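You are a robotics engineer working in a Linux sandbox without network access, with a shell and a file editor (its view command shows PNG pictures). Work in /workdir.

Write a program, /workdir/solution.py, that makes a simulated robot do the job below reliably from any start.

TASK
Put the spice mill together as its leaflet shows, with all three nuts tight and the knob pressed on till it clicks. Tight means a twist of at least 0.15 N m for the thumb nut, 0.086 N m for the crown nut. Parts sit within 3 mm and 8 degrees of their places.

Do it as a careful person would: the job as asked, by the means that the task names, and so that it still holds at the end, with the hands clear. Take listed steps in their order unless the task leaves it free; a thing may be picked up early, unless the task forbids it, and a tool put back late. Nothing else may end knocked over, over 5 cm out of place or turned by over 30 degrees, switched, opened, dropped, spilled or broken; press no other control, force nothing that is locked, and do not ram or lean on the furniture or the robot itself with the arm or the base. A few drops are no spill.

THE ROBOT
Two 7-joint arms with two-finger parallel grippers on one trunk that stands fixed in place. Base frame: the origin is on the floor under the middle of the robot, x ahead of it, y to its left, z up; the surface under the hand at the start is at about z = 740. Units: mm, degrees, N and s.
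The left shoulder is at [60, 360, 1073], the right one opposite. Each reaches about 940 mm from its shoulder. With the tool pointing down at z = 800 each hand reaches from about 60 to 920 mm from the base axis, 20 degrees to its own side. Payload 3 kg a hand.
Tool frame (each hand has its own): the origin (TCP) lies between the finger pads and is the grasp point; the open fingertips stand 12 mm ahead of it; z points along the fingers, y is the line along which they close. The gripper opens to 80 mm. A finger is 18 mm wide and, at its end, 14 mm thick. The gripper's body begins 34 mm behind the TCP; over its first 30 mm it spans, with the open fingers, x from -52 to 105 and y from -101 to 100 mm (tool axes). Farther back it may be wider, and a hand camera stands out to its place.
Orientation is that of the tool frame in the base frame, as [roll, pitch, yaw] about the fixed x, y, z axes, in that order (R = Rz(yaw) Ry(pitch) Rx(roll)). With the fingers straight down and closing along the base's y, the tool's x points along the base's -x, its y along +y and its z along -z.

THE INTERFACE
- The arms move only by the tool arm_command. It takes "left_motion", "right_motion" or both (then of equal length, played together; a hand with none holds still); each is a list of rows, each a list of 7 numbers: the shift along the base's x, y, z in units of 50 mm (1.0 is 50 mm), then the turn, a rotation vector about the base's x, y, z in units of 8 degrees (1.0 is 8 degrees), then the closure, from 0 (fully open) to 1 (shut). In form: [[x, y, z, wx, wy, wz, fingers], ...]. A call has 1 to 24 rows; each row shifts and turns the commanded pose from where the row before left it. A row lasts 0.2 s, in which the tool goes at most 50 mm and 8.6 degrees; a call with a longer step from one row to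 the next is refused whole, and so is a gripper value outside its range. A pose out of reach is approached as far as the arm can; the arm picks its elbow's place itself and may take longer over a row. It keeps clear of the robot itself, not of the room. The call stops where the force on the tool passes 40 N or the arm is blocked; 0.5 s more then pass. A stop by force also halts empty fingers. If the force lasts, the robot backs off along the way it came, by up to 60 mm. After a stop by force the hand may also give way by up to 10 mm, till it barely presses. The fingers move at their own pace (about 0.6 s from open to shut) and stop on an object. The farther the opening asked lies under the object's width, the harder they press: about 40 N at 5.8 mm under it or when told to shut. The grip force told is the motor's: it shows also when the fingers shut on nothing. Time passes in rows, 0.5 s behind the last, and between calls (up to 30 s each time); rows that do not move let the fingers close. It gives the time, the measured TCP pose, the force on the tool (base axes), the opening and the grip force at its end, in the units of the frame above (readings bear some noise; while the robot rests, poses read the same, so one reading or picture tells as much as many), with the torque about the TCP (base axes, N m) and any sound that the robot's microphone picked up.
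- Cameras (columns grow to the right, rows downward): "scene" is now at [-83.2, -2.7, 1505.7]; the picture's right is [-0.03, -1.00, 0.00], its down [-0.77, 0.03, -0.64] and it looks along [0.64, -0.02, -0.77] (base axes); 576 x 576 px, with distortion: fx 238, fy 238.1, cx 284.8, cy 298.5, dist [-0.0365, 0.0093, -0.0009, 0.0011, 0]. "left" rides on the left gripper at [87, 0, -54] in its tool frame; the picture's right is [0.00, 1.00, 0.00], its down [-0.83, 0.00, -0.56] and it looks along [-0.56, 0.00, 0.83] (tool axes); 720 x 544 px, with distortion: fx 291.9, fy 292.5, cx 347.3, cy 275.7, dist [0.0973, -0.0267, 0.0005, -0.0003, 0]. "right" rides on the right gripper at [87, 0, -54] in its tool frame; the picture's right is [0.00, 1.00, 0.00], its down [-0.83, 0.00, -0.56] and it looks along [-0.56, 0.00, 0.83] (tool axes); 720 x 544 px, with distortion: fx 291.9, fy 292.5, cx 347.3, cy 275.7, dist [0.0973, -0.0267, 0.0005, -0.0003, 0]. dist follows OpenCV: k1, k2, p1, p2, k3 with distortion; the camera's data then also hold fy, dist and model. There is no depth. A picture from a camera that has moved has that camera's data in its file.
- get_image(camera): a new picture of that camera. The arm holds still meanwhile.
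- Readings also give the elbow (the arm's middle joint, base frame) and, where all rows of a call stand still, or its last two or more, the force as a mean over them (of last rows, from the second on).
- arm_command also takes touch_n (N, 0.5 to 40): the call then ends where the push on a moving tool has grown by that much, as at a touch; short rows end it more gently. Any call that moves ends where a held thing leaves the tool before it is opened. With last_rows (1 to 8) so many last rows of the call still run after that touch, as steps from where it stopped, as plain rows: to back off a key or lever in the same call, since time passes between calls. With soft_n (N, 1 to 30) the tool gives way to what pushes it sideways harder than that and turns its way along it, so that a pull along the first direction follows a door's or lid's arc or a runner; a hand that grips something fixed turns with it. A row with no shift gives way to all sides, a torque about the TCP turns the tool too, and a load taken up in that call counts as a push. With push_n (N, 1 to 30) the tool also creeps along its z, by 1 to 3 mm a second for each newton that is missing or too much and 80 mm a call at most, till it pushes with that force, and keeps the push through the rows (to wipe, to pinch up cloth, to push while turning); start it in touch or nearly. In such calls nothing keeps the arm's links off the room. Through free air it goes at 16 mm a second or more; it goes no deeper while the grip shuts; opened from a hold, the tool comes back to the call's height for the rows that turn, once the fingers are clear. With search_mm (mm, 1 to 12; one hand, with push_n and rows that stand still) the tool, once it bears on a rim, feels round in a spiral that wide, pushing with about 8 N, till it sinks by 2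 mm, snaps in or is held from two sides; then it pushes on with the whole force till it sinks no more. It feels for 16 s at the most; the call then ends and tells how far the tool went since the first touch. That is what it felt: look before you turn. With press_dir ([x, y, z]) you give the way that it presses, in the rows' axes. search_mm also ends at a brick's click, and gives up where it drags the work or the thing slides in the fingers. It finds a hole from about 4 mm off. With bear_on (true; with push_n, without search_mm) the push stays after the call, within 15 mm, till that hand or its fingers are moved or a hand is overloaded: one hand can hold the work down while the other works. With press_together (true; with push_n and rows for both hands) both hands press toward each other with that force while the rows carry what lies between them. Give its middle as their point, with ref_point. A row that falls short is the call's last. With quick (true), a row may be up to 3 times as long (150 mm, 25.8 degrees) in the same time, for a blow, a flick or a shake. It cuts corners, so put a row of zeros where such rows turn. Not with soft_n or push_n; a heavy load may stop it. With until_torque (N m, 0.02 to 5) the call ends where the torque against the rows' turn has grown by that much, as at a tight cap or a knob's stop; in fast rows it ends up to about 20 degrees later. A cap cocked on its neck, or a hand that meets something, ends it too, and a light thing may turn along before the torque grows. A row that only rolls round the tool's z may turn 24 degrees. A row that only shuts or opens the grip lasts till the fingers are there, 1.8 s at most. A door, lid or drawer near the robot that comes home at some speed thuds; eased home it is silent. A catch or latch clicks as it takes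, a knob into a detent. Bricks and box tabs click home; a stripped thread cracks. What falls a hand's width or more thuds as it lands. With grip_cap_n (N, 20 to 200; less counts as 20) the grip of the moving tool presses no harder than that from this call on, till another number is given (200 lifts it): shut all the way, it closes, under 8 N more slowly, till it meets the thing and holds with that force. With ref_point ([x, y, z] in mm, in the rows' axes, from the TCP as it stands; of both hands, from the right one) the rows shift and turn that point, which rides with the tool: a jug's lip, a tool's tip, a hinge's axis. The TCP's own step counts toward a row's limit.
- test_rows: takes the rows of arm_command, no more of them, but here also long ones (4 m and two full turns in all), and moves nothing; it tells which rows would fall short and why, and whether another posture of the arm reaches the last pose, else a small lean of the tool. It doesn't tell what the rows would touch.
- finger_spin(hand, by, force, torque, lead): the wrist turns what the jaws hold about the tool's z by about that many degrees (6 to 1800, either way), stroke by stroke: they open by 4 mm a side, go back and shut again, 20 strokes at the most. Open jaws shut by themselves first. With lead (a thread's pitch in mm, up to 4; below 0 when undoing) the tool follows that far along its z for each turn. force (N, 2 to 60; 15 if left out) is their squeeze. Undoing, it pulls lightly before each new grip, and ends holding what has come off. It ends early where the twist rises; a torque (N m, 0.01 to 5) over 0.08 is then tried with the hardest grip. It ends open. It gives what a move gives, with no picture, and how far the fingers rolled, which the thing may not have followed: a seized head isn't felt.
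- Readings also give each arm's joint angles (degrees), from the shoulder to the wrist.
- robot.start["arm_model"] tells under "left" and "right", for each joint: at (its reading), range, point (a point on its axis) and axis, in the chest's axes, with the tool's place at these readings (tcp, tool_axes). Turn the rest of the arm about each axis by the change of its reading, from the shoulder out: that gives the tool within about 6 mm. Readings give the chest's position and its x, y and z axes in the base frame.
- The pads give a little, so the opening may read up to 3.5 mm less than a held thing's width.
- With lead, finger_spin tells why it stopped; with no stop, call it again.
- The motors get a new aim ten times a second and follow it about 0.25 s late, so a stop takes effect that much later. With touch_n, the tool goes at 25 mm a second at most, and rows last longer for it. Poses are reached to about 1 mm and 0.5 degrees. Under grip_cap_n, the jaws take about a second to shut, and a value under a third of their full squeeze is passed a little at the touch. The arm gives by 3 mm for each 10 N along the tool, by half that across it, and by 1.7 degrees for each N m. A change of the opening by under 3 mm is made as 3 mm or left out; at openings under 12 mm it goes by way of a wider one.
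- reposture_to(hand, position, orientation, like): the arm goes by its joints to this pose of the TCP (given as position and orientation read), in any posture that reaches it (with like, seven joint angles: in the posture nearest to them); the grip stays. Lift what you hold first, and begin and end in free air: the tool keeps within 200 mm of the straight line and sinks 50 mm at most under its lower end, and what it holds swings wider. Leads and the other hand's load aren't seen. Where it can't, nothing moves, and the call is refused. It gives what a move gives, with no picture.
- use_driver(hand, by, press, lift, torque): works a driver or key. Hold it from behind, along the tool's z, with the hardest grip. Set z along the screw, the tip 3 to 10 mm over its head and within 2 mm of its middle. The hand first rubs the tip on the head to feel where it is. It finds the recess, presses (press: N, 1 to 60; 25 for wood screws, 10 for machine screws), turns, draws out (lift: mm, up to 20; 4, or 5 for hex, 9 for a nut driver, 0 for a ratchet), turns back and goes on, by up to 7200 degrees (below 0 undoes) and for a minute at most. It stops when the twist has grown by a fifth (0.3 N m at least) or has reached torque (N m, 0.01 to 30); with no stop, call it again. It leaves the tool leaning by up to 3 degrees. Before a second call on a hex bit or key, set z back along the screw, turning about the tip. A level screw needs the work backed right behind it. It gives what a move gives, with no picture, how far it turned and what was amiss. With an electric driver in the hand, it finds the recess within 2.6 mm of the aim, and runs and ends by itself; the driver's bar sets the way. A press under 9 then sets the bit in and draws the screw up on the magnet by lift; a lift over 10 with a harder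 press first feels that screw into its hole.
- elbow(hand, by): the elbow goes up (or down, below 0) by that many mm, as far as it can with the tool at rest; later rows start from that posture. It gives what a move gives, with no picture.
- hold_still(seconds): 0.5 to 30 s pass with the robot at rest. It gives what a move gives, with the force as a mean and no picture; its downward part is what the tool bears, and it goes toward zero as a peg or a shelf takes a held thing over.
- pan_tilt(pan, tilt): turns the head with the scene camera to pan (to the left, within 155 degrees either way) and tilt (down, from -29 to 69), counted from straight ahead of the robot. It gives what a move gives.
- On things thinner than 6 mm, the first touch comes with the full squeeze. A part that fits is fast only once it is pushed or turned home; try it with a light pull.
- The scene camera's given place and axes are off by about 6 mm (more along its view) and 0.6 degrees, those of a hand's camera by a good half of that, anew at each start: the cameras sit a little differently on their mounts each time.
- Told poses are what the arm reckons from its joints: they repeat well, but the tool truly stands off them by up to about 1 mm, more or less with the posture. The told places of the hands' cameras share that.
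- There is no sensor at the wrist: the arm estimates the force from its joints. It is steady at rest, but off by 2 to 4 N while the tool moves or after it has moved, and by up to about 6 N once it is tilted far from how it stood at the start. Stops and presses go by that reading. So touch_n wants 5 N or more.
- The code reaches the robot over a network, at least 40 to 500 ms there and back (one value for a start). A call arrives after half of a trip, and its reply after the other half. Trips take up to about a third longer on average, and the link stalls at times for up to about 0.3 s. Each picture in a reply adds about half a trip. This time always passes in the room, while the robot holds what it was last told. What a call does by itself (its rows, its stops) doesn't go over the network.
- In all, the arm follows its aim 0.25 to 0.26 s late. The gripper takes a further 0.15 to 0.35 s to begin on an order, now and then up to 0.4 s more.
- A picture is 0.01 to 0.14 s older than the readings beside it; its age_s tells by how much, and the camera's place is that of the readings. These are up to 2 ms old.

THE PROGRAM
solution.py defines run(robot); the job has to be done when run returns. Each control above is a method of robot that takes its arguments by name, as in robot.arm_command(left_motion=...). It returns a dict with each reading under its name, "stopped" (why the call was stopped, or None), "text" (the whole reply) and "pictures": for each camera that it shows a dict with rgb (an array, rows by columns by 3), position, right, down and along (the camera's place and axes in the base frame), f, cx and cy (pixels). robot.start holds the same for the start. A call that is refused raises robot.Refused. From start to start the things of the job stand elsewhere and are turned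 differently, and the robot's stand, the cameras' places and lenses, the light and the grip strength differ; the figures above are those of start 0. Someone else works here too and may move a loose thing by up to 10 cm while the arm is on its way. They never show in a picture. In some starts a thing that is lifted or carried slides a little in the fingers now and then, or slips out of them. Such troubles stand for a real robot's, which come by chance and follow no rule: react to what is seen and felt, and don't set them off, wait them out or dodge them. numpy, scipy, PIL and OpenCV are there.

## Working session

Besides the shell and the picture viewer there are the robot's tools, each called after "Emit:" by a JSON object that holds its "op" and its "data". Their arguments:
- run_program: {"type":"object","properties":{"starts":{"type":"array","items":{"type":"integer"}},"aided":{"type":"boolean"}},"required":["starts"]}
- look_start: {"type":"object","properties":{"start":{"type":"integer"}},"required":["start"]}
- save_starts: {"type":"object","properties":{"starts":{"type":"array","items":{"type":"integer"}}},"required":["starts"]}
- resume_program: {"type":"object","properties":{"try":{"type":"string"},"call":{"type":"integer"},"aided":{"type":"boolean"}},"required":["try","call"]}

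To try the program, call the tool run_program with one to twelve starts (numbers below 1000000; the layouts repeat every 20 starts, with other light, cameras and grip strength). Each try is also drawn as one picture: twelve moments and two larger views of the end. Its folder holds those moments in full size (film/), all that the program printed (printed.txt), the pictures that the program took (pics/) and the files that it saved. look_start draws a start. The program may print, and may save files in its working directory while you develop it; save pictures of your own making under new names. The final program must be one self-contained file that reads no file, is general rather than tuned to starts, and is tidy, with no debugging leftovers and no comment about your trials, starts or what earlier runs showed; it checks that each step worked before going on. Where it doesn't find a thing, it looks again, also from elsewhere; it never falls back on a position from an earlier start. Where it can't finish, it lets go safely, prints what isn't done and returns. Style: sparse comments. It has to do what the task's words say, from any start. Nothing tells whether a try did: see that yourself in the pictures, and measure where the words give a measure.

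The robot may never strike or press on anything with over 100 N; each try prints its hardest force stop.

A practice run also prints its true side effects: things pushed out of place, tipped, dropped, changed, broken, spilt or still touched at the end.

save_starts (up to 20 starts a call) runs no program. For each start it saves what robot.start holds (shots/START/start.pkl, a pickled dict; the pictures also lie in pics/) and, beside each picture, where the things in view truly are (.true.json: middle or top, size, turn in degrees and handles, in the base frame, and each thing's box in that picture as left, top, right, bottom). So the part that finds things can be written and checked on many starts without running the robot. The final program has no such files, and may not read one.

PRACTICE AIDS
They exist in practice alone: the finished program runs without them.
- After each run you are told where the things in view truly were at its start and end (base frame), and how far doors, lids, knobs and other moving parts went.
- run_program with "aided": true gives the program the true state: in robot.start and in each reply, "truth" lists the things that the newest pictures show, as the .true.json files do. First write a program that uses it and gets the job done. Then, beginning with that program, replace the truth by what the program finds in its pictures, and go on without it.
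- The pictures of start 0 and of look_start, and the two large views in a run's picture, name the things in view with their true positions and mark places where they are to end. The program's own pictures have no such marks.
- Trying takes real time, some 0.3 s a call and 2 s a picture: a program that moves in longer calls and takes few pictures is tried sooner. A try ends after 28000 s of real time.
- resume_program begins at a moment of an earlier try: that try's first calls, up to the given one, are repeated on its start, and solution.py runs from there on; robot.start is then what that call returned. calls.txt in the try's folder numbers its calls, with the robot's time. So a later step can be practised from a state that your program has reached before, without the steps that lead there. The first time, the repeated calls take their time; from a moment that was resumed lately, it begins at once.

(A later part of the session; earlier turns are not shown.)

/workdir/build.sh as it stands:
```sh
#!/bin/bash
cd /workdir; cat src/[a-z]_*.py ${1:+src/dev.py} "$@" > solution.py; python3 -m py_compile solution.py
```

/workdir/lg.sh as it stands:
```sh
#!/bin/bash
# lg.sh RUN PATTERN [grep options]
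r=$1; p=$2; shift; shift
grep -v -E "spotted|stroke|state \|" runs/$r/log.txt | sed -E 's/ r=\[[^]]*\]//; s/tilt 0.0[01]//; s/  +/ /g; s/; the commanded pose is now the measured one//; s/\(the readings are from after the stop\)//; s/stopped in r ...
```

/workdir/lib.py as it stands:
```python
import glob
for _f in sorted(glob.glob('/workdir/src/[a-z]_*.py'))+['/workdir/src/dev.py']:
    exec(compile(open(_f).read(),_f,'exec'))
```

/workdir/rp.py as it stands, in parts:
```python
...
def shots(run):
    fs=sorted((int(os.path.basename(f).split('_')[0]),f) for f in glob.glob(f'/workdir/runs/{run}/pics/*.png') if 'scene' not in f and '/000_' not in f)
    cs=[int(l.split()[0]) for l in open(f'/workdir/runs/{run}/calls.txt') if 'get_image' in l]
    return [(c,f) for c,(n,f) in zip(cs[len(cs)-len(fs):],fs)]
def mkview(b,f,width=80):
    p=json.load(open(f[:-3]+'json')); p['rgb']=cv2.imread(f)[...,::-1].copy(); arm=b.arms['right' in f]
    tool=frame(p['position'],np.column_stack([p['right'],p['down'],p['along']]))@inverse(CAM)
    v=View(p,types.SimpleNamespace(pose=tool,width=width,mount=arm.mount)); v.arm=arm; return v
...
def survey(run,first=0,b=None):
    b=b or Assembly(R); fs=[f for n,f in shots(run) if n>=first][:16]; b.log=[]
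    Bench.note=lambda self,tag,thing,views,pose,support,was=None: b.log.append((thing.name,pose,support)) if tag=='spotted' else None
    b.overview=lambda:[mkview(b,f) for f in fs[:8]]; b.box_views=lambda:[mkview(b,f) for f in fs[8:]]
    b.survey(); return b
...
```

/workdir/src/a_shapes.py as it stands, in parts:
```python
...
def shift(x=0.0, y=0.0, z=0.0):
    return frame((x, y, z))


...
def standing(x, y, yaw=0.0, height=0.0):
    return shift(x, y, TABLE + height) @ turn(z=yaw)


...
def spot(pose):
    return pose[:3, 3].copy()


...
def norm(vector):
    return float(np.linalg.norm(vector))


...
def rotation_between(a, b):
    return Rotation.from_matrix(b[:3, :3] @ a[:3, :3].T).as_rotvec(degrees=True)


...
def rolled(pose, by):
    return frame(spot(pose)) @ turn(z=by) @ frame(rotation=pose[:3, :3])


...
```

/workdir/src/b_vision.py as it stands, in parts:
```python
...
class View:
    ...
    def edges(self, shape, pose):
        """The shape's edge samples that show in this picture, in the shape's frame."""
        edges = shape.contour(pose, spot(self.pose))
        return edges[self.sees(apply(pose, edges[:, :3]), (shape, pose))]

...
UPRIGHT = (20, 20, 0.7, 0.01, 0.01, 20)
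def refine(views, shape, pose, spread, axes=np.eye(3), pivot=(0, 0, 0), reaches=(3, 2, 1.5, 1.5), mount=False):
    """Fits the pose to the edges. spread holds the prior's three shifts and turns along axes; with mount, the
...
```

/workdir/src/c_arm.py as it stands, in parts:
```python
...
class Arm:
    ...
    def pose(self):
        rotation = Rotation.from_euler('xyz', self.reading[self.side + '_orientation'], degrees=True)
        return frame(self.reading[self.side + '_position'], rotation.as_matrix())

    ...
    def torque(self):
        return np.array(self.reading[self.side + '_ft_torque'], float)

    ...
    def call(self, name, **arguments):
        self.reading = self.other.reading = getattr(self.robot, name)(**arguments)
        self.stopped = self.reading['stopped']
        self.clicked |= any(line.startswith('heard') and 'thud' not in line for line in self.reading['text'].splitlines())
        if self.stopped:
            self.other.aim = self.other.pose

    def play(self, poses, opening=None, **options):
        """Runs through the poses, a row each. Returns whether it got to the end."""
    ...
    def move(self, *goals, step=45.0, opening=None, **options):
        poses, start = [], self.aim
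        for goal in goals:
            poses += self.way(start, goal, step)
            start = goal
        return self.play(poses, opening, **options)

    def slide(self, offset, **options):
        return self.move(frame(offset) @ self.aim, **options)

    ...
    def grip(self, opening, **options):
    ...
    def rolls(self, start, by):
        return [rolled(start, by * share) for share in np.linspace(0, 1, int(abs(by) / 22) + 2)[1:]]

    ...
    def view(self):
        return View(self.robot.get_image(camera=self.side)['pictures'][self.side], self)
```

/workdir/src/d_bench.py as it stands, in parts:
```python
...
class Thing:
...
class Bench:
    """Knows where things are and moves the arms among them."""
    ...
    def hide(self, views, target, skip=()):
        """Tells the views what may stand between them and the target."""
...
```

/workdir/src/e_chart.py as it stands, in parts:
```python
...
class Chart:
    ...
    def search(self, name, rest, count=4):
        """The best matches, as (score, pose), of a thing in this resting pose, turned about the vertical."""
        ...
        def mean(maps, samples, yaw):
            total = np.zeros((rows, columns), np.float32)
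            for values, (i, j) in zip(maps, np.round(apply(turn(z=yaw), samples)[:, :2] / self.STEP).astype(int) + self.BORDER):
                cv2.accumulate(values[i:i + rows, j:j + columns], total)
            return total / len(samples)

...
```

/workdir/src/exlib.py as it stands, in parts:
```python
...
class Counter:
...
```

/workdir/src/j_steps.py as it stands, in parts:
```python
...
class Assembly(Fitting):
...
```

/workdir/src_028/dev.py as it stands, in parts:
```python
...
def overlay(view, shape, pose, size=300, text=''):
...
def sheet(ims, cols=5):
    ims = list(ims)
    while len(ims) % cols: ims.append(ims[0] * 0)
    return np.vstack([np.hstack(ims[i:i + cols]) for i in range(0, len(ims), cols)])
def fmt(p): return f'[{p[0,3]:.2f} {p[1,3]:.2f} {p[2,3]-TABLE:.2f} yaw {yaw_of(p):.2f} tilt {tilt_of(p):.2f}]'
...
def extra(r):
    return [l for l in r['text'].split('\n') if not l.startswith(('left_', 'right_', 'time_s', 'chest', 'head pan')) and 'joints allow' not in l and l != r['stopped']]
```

```bash
cd /workdir && grep -c heard runs/029_start3/log.txt; grep -E "c(599|905) stroke" runs/029_start3/log.txt | sed -E 's/stroke.*\|//' ; grep -E "tight" runs/029_start*/log.txt | sed -E 's/runs.029_//; s/.log.txt: *//; s/\| t=[0-9.]* //; s/p=.*//; s/  +/ /g' | grep -v -E "done|TROUBLE" | cut -c1-170; cat > src/ex15.py <<'E'
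def run(robot):
    b = Assembly(Counter(robot)); a = min(b.arms, key=lambda a: a.pose[2, 3]); a.opening = 0
    def nut():
        a.view(); t = min((t for t in b.robot.truth if t['name'] == 'thumb nut'), key=lambda t: norm(np.array(t['centre']) - spot(a.pose))); return t
    print(a.side, spot(a.pose), nut())
    a.grip(30.5); end = a.aim
    def stroke(tag, shut, step, dz=0):
        a.grip(30.5); a.play(a.rolls(a.aim, 100))
        if dz: a.slide([0, 0, dz])
        if shut: a.grip(0, grip_cap_n=shut)
        T, L, W = [a.torque[2]], [], []
        for k in range(100 // step):
            a.play(a.rolls(a.aim, -step)); T.append(a.torque[2]); L.append(rotation_between(a.aim, a.pose)[2]); W.append(a.width)
        print(tag, 'gf', a.reading[a.side + '_grip_force'], 'F', a.force, 'nut yaw', nut()['yaw'], '\n  T', (np.array(T) * 100).round().astype(int), 'mean %.3f' % np.mean(T[1:]), '\n  lag', (np.array(L) * 10).round().astype(int), 'mean %.2f' % np.mean(L), '\n  w', np.array(W))
    stroke('open', 0, 4); stroke('shut', 200, 4); stroke('shut20', 200, 20); stroke('open20', 0, 20); stroke('deeper', 200, 4, -2)
    for k in range(2):
        a.grip(30.5); a.move(rolled(end, 80))
        a.call('finger_spin', hand=a.side, by=60, torque=0.3, lead=1.0); a.aim = a.pose
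        print('spin', a.stopped, extra(a.reading), rotation_between(end, a.pose), nut()['yaw'])
E
./build.sh src/exlib.py src/ex15.py
```

```text
0
  c599  t=1031.2 right p=[595.2  -2.3  97.8] F=[ 0.6 -4.   1.2] w=22.8  
  c905  t=1467.9 left p=[705.7 120.3  98.7] F=[0.6 0.4 2.8] w=23.1  
start1c412 tight [0.51 0.42 0.14 0.3 0.16 0.13 0.15 0.08] right 
start1c540 tight [0. 0.43 0.37 0.33 0.46 0.35 0.3 0.19] left 
start1c801 tight [0.23 0.22 0.17 0.2 0.24 0.24 0.24 0.24] left 
start10c400 tight [0.38 0.49 0.37 0.36 0.29 0.25 0.16 0.01] right 
start10c558 tight [0.08 0.66 0.48 0.45 0.24 0.38 0.25 0.34] left 
start3c763 tight [0.39 0.36 0.39 0.23 0.16 0.23 0.17 0. ] right 
start3c1290 tight [-0.15 0.44 0.29 0.24 0.29 0.22 0.05 0.05 0.3 ] left 
start4c463 tight [ 0.06 -0.03 0.07 0.23 0.32 0.37 0.34 0.3 0.24] right 
start4c604 tight [0.31 0.3 0.41 0.35 0.36 0.37 0.36 0.19] left 
start7c574 tight [0.52 0.6 0.42 0.42 0.62 0.28 0.38 0.16] right 
start7c763 tight [-0.19 0.5 0.56 0.39 0.3 0.3 0.07 0.06] left 
start7c998 tight [0.08 0.14 0.1 0.12 0.19 0.19 0.2 0.24] left 
start8c509 tight [ 0.18 0.34 0.22 0.2 0.04 -0.16 0.38 0.1 0.15 0.42 0.16 0.26 0.12 0.15] right 
start8c661 tight [ 0.17 0.06 -0.13 0.5 0.52 0.24 0.36 0.3 ] left 
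start9c538 tight [0.17 0.47 0.4 0.38 0.19 0.28 0.09 0.15] right 
start9c759 tight [0.07 0.32 0.68 0.42 0.2 0.44 0.44 0.02] left 
```

Emit:
{"op": "resume_program", "data": {"try": "029_start3", "call": 905, "aided": true}}

```text
start 3: the program ran to its end; ended at 1605 s after 125 calls; force stops 0; side effects: none; picture: runs/035_start3/film.png
truly, at the start (base frame, mm): spice mill box middle [694.0, 59.0, 788.0], turned 13.0 degrees; mill drawer middle [578.0, -114.0, 760.0], turned -85.0 degrees; mill spindle middle [566.0, 232.0, 798.0], turned -119.0 degrees; cone burr middle [432.0, 324.0, 750.0], turned 4.0 degrees; ring burr middle [510.0, -25.0, 748.0], turned 25.0 degrees; brass spacer middle [763.0, -89.0, 750.0], turned 10.0 degrees; mill hopper middle [681.0, 306.0, 761.0], turned -134.0 degrees; nylon washer middle [371.0, 174.0, 742.0], turned -121.0 degrees; copper collar middle [339.0, -168.0, 744.0], turned -61.0 degrees; mill crank middle [584.0, -208.0, 750.0], turned -15.0 degrees; thumb nut middle [732.0, -224.0, 747.0], turned 164.0 degrees; thumb nut middle [596.0, -347.0, 747.0], turned -59.0 degrees; crown nut middle [378.0, -57.0, 749.0], turned -178.0 degrees; crank knob middle [739.0, -139.0, 753.0], turned 96.0 degrees; spindle block middle [566.0, 232.0, 751.0], turned -119.0 degrees; orange dot key middle [620.0, -415.0, 749.0], turned -90.0 degrees
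truly, at the end (base frame, mm): spice mill box middle [651.0, 60.0, 788.0], turned -87.0 degrees; mill drawer middle [616.0, 59.0, 770.0], turned -87.0 degrees; mill spindle middle [651.0, 60.0, 840.0], turned -107.0 degrees; brass spacer middle [650.0, 60.0, 837.0], turned 43.0 degrees; mill hopper middle [651.0, 60.0, 839.0], turned -87.0 degrees; nylon washer middle [371.0, 174.0, 742.0], turned -121.0 degrees; copper collar middle [339.0, -168.0, 744.0], turned -61.0 degrees; mill crank middle [584.0, -208.0, 750.0], turned -15.0 degrees; thumb nut middle [706.0, 121.0, 829.0], turned 46.0 degrees; thumb nut middle [596.0, -1.0, 829.0], turned -76.0 degrees; crown nut middle [378.0, -57.0, 749.0], turned -178.0 degrees; crank knob middle [739.0, -139.0, 753.0], turned 96.0 degrees; spindle block middle [567.0, 232.0, 751.0], turned -119.0 degrees; spice mill leaflet middle [909.0, 40.0, 873.0], turned -90.0 degrees; orange dot key middle [620.0, -415.0, 749.0], turned -90.0 degrees; yellow dot key middle [620.0, -504.0, 749.0], turned -90.0 degrees
left [705.7 120.2 838.8] {'name': 'thumb nut', 'centre': [706.0, 121.0, 829.0], 'size': [25.0, 25.0, 14.0], 'yaw': 62.0, 'tilt': 0, 'foot_top_z': [822.0, 836.0]}
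open gf 0.1 F [-1.6 -0.5  3.2] nut yaw 62.0 
  T [-13 -11  -8 -20  -9 -19  -5  -8 -26 -10  -9 -14 -11  -6 -17   1 -12 -21 -13 -21  -8  -6  -4 -13 -17 -10] mean -0.119 
  lag [4 6 3 4 3 5 4 2 3 5 4 3 2 4 5 3 4 3 3 2 5 3 4 3 3] mean 0.36 
  w [30.1 30.1 30.1 30.1 30.1 30.1 30.1 30.1 30.1 30.1 30.1 30.1 30.1 30.1 30.1 30.1 30.1 30.1 30.1 30.1 30.1 30.1 30.1 30.1 30.1]
shut gf 29.1 F [-2.   0.9  3.9] nut yaw 48.0 
  T [-17 -23 -24  -3  17  19  32  30  24  13   8   8   8   6 -15  -7 -15 -13  22  13  12  22  17  14  -5  -7] mean 0.061 
  lag [ 4  2  4  7  7 12 11 10 10  9 10  7  4  6  4  2  0  8  9 10  9 10  7  6  2] mean 0.68 
  w [23.5 23.1 22.6 22.6 22.6 22.6 22.6 23.  23.5 23.8 24.  24.1 24.1 24.  23.6 23.3 22.8 22.6 22.8 23.1 23.6 24.  24.1 24.1 24. ]
shut20 gf 28.7 F [-0.7 -0.5  1.7] nut yaw 48.0 
  T [-17 -19  14  -6  13 -26] mean -0.048 
  lag [ 2  8  3 10  4] mean 0.54 
  w [23.3 23.8 23.8 23.3 24.1]
open20 gf 0.0 F [-1.2  0.5  2.2] nut yaw 48.0 
  T [ -7 -13 -16  -2 -18  -2] mean -0.102 
  lag [2 0 1 2 0] mean 0.10 
  w [30.1 30.1 30.1 30.1 30.1]
deeper gf 29.2 F [-2.6  1.   3. ] nut yaw 46.0 
  T [  2   9  -7   7 -15 -18 -17   3  26  14  15   8   8   1 -12 -15 -13  -6 -10  17  10  18  21   2  -1 -10] mean 0.014 
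  lag [ 5  7  4  3  3  3  9 11 10 10  9  5  7  4  7  1  4  2 10 12 10  7  7  6  6] mean 0.65 
  w [24.1 24.1 24.1 23.8 23.5 23.  22.6 22.8 23.1 23.6 24.  24.1 24.1 24.1 24.  23.6 23.1 22.8 22.8 23.  23.5 23.8 24.1 24.1 24.1]
spin None ['fingers rolled: 60.0', 'strokes: 1'] [-0.06 -0.31 20.2 ] 46.0
spin None ['fingers rolled: 60.0', 'strokes: 1'] [-0.43  0.14 20.3 ] 46.0
```

```bash
cd /workdir; cat runs/035_start3/printed.txt | sed -E 's/  +/ /g' | cut -c1-500
```

```text
left [705.7 120.2 838.8] {'name': 'thumb nut', 'centre': [706.0, 121.0, 829.0], 'size': [25.0, 25.0, 14.0], 'yaw': 62.0, 'tilt': 0, 'foot_top_z': [822.0, 836.0]}
open gf 0.1 F [-1.6 -0.5 3.2] nut yaw 62.0 
 T [-13 -11 -8 -20 -9 -19 -5 -8 -26 -10 -9 -14 -11 -6 -17 1 -12 -21 -13 -21 -8 -6 -4 -13 -17 -10] mean -0.119 
 lag [4 6 3 4 3 5 4 2 3 5 4 3 2 4 5 3 4 3 3 2 5 3 4 3 3] mean 0.36 
 w [30.1 30.1 30.1 30.1 30.1 30.1 30.1 30.1 30.1 30.1 30.1 30.1 30.1 30.1 30.1 30.1 30.1 30.1 30.1 30.1 30.1 30.1 30.1 30.1 30.1]
shut gf 29.1 F [-2. 0.9 3.9] nut yaw 48.0 
 T [-17 -23 -24 -3 17 19 32 30 24 13 8 8 8 6 -15 -7 -15 -13 22 13 12 22 17 14 -5 -7] mean 0.061 
 lag [ 4 2 4 7 7 12 11 10 10 9 10 7 4 6 4 2 0 8 9 10 9 10 7 6 2] mean 0.68 
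 w [23.5 23.1 22.6 22.6 22.6 22.6 22.6 23. 23.5 23.8 24. 24.1 24.1 24. 23.6 23.3 22.8 22.6 22.8 23.1 23.6 24. 24.1 24.1 24. ]
shut20 gf 28.7 F [-0.7 -0.5 1.7] nut yaw 48.0 
 T [-17 -19 14 -6 13 -26] mean -0.048 
 lag [ 2 8 3 10 4] mean 0.54 
 w [23.3 23.8 23.8 23.3 24.1]
open20 gf 0.0 F [-1.2 0.5 2.2] nut yaw 48.0 
 T [ -7 -13 -16 -2 -18 -2] mean -0.102 
 lag [2 0 1 2 0] mean 0.10 
 w [30.1 30.1 30.1 30.1 30.1]
deeper gf 29.2 F [-2.6 1. 3. ] nut yaw 46.0 
 T [ 2 9 -7 7 -15 -18 -17 3 26 14 15 8 8 1 -12 -15 -13 -6 -10 17 10 18 21 2 -1 -10] mean 0.014 
 lag [ 5 7 4 3 3 3 9 11 10 10 9 5 7 4 7 1 4 2 10 12 10 7 7 6 6] mean 0.65 
 w [24.1 24.1 24.1 23.8 23.5 23. 22.6 22.8 23.1 23.6 24. 24.1 24.1 24.1 24. 23.6 23.1 22.8 22.8 23. 23.5 23.8 24.1 24.1 24.1]
spin None ['fingers rolled: 60.0', 'strokes: 1'] [-0.06 -0.31 20.2 ] 46.0
spin None ['fingers rolled: 60.0', 'strokes: 1'] [-0.43 0.14 20.3 ] 46.0
```

```bash
cd /workdir; A=828 B=912 W=210 ./lg.sh 029_start9 "c" | grep -v EVENT | head -32; python3 - <<'E'
import cv2,numpy as np
a=cv2.imread('/workdir/runs/029_start6/sheet0.jpg')
t=lambda a,i:a[220*(i%40//8):220*(i%40//8+1),220*(i%8):220*(i%8+1)]
cv2.imwrite('/workdir/pics/t.png',np.hstack([cv2.resize(t(a,7),None,fx=2,fy=2),cv2.resize(t(a,30),None,fx=2,fy=2)]))
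E
```

```text
#78 c829 held collar [632.61 -125.51 0.68 yaw 0.00 tilt 0.57] d=[ 0.22 0.5 -0.83] s=0.85 ERR [-0.4 0.5 0.7] true yaw 32.0 tilt 0
#79 c832 box box [667.30 49.06 0.07 yaw -97.22 ] d=[-1.57 0.12 0.28] s=0.69 ERR [-0.7 0.1 0.1] true yaw -97.0 tilt 0
#80 c832 held collar [627.39 105.11 182.51 yaw -6.90 tilt 0.12] d=[ 0.9 0.93 -1. ] s=0.92 ERR [0.4 1.1 0.5] true yaw 25.0 tilt 0
 c840 sink 1.6 right p=[667.1 49. 140. ] F=[-0.6 -2.6 4.5] w=34.3 
 c841 sink 1.5 right p=[667.3 49.2 139.9] F=[-2.2 -3.7 9. ] w=34.3 
 c842 search 1.5 right p=[667.1 46.2 139.9] F=[-0.5 -0.1 2.4] w=34.3 stopped in row 3 (right hand): it sank and bears again, or is held fro ['the right tool went since the first touch: [-0.2, -2.6, 0.0]']
 c843 sink 1.5 right p=[667.2 46.2 139.9] F=[-1.5 -0.8 5.3] w=34.3 
 c844 search 1.6 right p=[668.6 48.8 140. ] F=[-0.9 -1. 1.9] w=34.3 stopped in row 3 (right hand): it sank and bears again, or is held fro ['the right tool went since the first touch: [1.5, 2.6, 0.0]']
 c845 sink 1.6 right p=[668.5 48.8 140. ] F=[-1. -0.8 1.6] w=34.3 TOUCH 
 c846 search 1.8 right p=[666.4 46.8 140.2] F=[ 0.1 -0.2 0.8] w=34.3 stopped in row 3 (right hand): it sank and bears again, or is held fro ['the right tool went since the first touch: [-2.2, -2.1, 0.1]']
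 c847 sink 1.7 right p=[666.5 46.8 140.1] F=[-1.1 -1.1 3.9] w=34.3 
 c848 search 1.5 right p=[668.3 49.2 139.9] F=[-1. -2. 1.5] w=34.3 stopped in row 3 (right hand): it sank and bears again, or is held fro ['the right tool went since the first touch: [1.8, 2.1, 0.0]']
!!! TROUBLE sink:1330 < stack:1666 < <lambda>:1952 < work:1967 the collar does not go down
#81 c853 held collar [631.91 -126.67 44.85 yaw -0.23 tilt 6.46] d=[-0.92 -0.73 -2.36] s=0.89 ERR [-1.8 -0.3 1.8] true yaw 23.0 tilt 5
 c853 SLID 1.9 right p=[ 632.5 -126.2 60.5] F=[-0.1 0.5 0.5] w=34.3 
#82 c893 box box [668.47 49.01 -0.47 yaw -97.13 ] d=[ 0.47 1.01 -0.47] s=0.69 ERR [ 0.5 0. -0.5] true yaw -97.0 tilt 0
#83 c897 found collar [633.06 -125.05 1.33 yaw -0.00 ] d=[-0.21 0.09 -0.1 ] s=0.85 ERR [ 0.1 -0.1 1.3] true yaw 23.0 tilt 0
#84 c907 held collar [632.11 -126.30 2.03 yaw -0.01 tilt 1.60] d=[-1.26 -0.93 0.69] s=0.86 ERR [-0.8 -1.2 2. ] true yaw 23.0 tilt 0
#85 c910 box box [667.19 49.13 0.14 yaw -97.21 ] d=[-1.28 0.12 0.6 ] s=0.67 ERR [-0.8 0.1 0.1] true yaw -97.0 tilt 0
#86 c910 held collar [624.24 103.48 179.72 yaw -6.90 tilt 1.18] d=[-1.14 -0.13 -3.11] s=0.87 ERR [-0.7 -0.5 1.7] true yaw 15.0 tilt 0
 c910 SLID 3.0 right p=[625. 103.4 196. ] F=[-0.2 0.2 0.2] w=34.3 
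!!! TROUBLE look_at_mill:1626 < bring:1638 < stack:1665 < <lambda>:1952 < work:1967 the collar has slid in the fingers
```

View /workdir/pics/t.png

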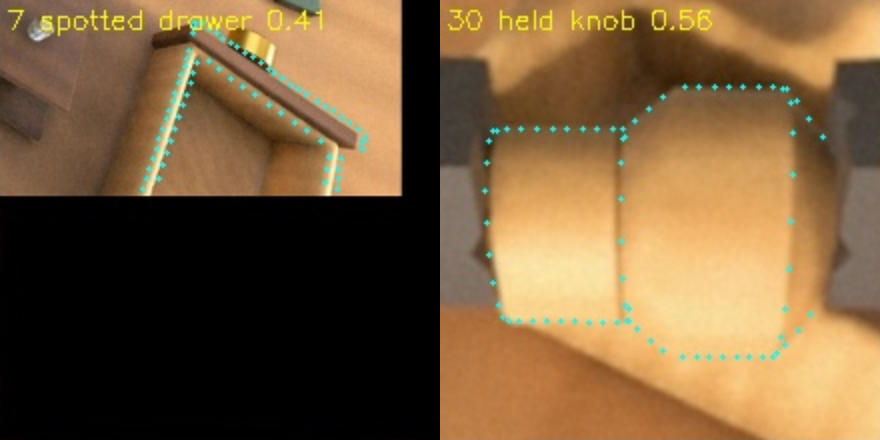

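```bash
cd /workdir && cat rp.py; cat runs/029_start6/pics/0{01,02}_*.json | tr -d ' \n' | cut -c1-600; sed -n 1,8p runs/029_start6/calls.txt; for s in 1 2 3 4 5 6 7 8 9 10; do grep -E "c35 spotted" runs/029_start$s/log.txt | python3 -c "
import sys,re
best={}
for l in sys.stdin:
    m=re.search(r'spotted (.*?) \[.*s=([\d.]+) ERR \[(.*?)\]',l)
    if m and max(abs(float(v)) for v in m[3].split())<5: best.setdefault(m[1],[]).append(float(m[2]))
print($s,' '.join(f'{k[:6]}:{max(v):.2f}' for k,v in best.items()))"; done
```

```text
# replay helpers: views from a run's saved pictures
from lib import *
import json, types, sys, resource
class R:
    start=pickle.load(open('/workdir/shots/1/start.pkl','rb')); Refused=Exception
CAM=frame([87,0,-54],np.column_stack([[0,1,0],[-0.829,0,-0.559],[-0.559,0,0.829]]))
def shots(run):
    fs=sorted((int(os.path.basename(f).split('_')[0]),f) for f in glob.glob(f'/workdir/runs/{run}/pics/*.png') if 'scene' not in f and '/000_' not in f)
    cs=[int(l.split()[0]) for l in open(f'/workdir/runs/{run}/calls.txt') if 'get_image' in l]
    return [(c,f) for c,(n,f) in zip(cs[len(cs)-len(fs):],fs)]
def mkview(b,f,width=80):
    p=json.load(open(f[:-3]+'json')); p['rgb']=cv2.imread(f)[...,::-1].copy(); arm=b.arms['right' in f]
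    tool=frame(p['position'],np.column_stack([p['right'],p['down'],p['along']]))@inverse(CAM)
    v=View(p,types.SimpleNamespace(pose=tool,width=width,mount=arm.mount)); v.arm=arm; return v
def mem(): return resource.getrusage(resource.RUSAGE_SELF).ru_maxrss//1024
def survey(run,first=0,b=None):
    b=b or Assembly(R); fs=[f for n,f in shots(run) if n>=first][:16]; b.log=[]
    Bench.note=lambda self,tag,thing,views,pose,support,was=None: b.log.append((thing.name,pose,support)) if tag=='spotted' else None
    b.overview=lambda:[mkview(b,f) for f in fs[:8]]; b.box_views=lambda:[mkview(b,f) for f in fs[8:]]
    b.survey(); return b
if __name__=='__main__':
    print('base',mem()); t=time.time(); b=survey(sys.argv[1],int(sys.argv[2])); print(mem(),'MB',time.time()-t)
    for n,p,s in b.log: print(n,fmt(p),round(s,2))
1 2.1 s arm_command
2 3.9 s arm_command
3 4.2 s get_image
4 6.5 s arm_command
5 6.8 s get_image
6 9.3 s arm_command
7 9.6 s get_image
8 11.9 s arm_command
1 hopper:0.63 crank:0.84 ring:0.68 collar:0.72 block:0.63 spindl:0.64 drawer:0.69 washer:0.78 cone:0.97 thumb :0.88 spacer:0.77 crown :0.72 knob:0.84
2 hopper:0.91 crank:0.71 ring:0.93 collar:0.84 block:0.96 spindl:0.87 drawer:0.76 washer:1.00 cone:0.84 thumb :0.84 spacer:0.72 crown :0.83 knob:0.80
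3 hopper:0.87 crank:0.90 ring:0.72 collar:0.58 block:0.82 spindl:0.71 drawer:0.52 washer:0.51 cone:0.71 thumb :0.90 spacer:0.73 crown :0.58 knob:0.64
4 hopper:0.90 crank:0.88 ring:0.95 collar:0.89 block:0.95 spindl:0.91 drawer:0.82 washer:0.99 cone:0.97 thumb :0.95 spacer:0.82 crown :0.90 knob:0.92
5 hopper:0.85 crank:0.72 ring:0.83 collar:0.83 block:0.86 spindl:0.88 drawer:0.49 washer:0.87 cone:0.85 thumb :0.89 spacer:0.76 crown :0.66 knob:0.76
6 hopper:0.88 crank:0.80 ring:0.86 collar:0.77 block:0.86 spindl:0.69 drawer:0.41 washer:0.77 cone:0.89 thumb :0.88 spacer:0.69 crown :0.75 knob:0.68
7 hopper:0.88 crank:0.87 ring:0.94 collar:0.71 block:0.81 spindl:0.88 drawer:0.58 cone:0.87 thumb :0.88 spacer:0.85 crown :0.67 knob:0.77
8 hopper:0.91 crank:0.80 ring:0.79 collar:0.91 block:0.89 spindl:0.79 drawer:0.68 washer:0.91 cone:0.94 thumb :0.95 spacer:0.70 crown :0.82 knob:0.82
9 hopper:0.82 crank:0.87 ring:0.83 collar:0.87 block:0.94 spindl:0.78 drawer:0.71 washer:0.88 cone:0.89 thumb :0.84 spacer:0.80 crown :0.65 knob:0.77
10 hopper:0.76 crank:0.78 ring:0.80 collar:0.76 block:0.85 spindl:0.68 drawer:0.63 washer:0.75 cone:0.85 thumb :0.79 spacer:0.68 crown :0.66 knob:0.78cat: 'runs/029_start6/pics/001_*.json': No such file or directory
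cat: 'runs/029_start6/pics/002_*.json': No such file or directory
```

```bash
cd /workdir && python3 - <<'E'
from rp import *
b=Assembly(R); keep={}
Bench.note=lambda *a,**k:None
fs=[f for n,f in shots('029_start6')][:16]
ov=[mkview(b,f) for f in fs[:8]]; bv=[mkview(b,f) for f in fs[8:]]
b.overview=lambda:list(ov); b.box_views=lambda:bv
b.survey()
for a in b.arms: print(a.side, spot(a.mount), rotation_between(np.eye(4),a.mount))
pose=standing(603,-161,80)@shift(0,-35.5,0); t=Thing('drawer',pose)
ims=[]
for i,v in enumerate(b.hide(ov+bv,t)):
    n=len(v.edges(t.shape,pose))
    if n>40:
        p,s=refine([v],t.shape,pose,UPRIGHT,reaches=(5,3,2,1.5))
        print(i,v.arm.side,n,len(t.shape.edges),round(norm(spot(v.pose)-spot(pose))),'age',v.picture['age_s'],fmt(p),round(s,2),round(v.floor,3))
        ims.append(overlay(v,t.shape,p,380,str(i)))
cv2.imwrite('pics/t.png',sheet(ims[:8],4))
E
```

```text
left [ 2.64  1.66 -5.42] [-0.26 -0.13  0.02]
right [-1.37  1.97  0.32] [-0.07  0.11 -0.23]
2 left 100 145 425 age 0.037 [637.15 -167.74 -0.16 yaw 81.17 tilt 0.00] 0.47 0.061
3 left 145 145 469 age 0.034 [638.83 -168.29 -0.47 yaw 79.80 tilt 0.00] 0.71 0.055
4 right 92 145 419 age 0.021 [638.92 -167.72 0.26 yaw 79.88 tilt 0.00] 0.62 0.05
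5 right 115 145 370 age 0.018 [637.71 -167.95 0.24 yaw 80.05 tilt 0.00] 0.45 0.053
6 right 115 145 339 age 0.036 [637.44 -168.34 -0.33 yaw 79.88 tilt 0.00] 0.72 0.051
7 right 145 145 393 age 0.043 [639.02 -168.48 -0.16 yaw 80.04 tilt 0.00] 0.81 0.05
8 right 140 145 340 age 0.045 [639.43 -168.30 -0.31 yaw 79.89 tilt 0.00] 0.56 0.055
9 right 145 145 302 age 0.023 [637.50 -168.64 -0.60 yaw 79.73 tilt 0.00] 0.64 0.05
11 right 145 145 324 age 0.042 [638.36 -169.47 -0.65 yaw 80.28 tilt 0.00] 0.69 0.053
12 left 117 145 433 age 0.03 [638.63 -167.68 -0.49 yaw 81.66 tilt 0.00] 0.56 0.059
13 left 145 145 360 age 0.041 [638.62 -168.09 -0.28 yaw 80.06 tilt 0.00] 0.72 0.053
14 left 71 145 299 age 0.038 [636.77 -167.24 -0.05 yaw 79.81 tilt 0.00] 0.69 0.06
15 left 141 145 363 age 0.028 [637.98 -168.59 -0.79 yaw 80.28 tilt 0.00] 0.63 0.058
```

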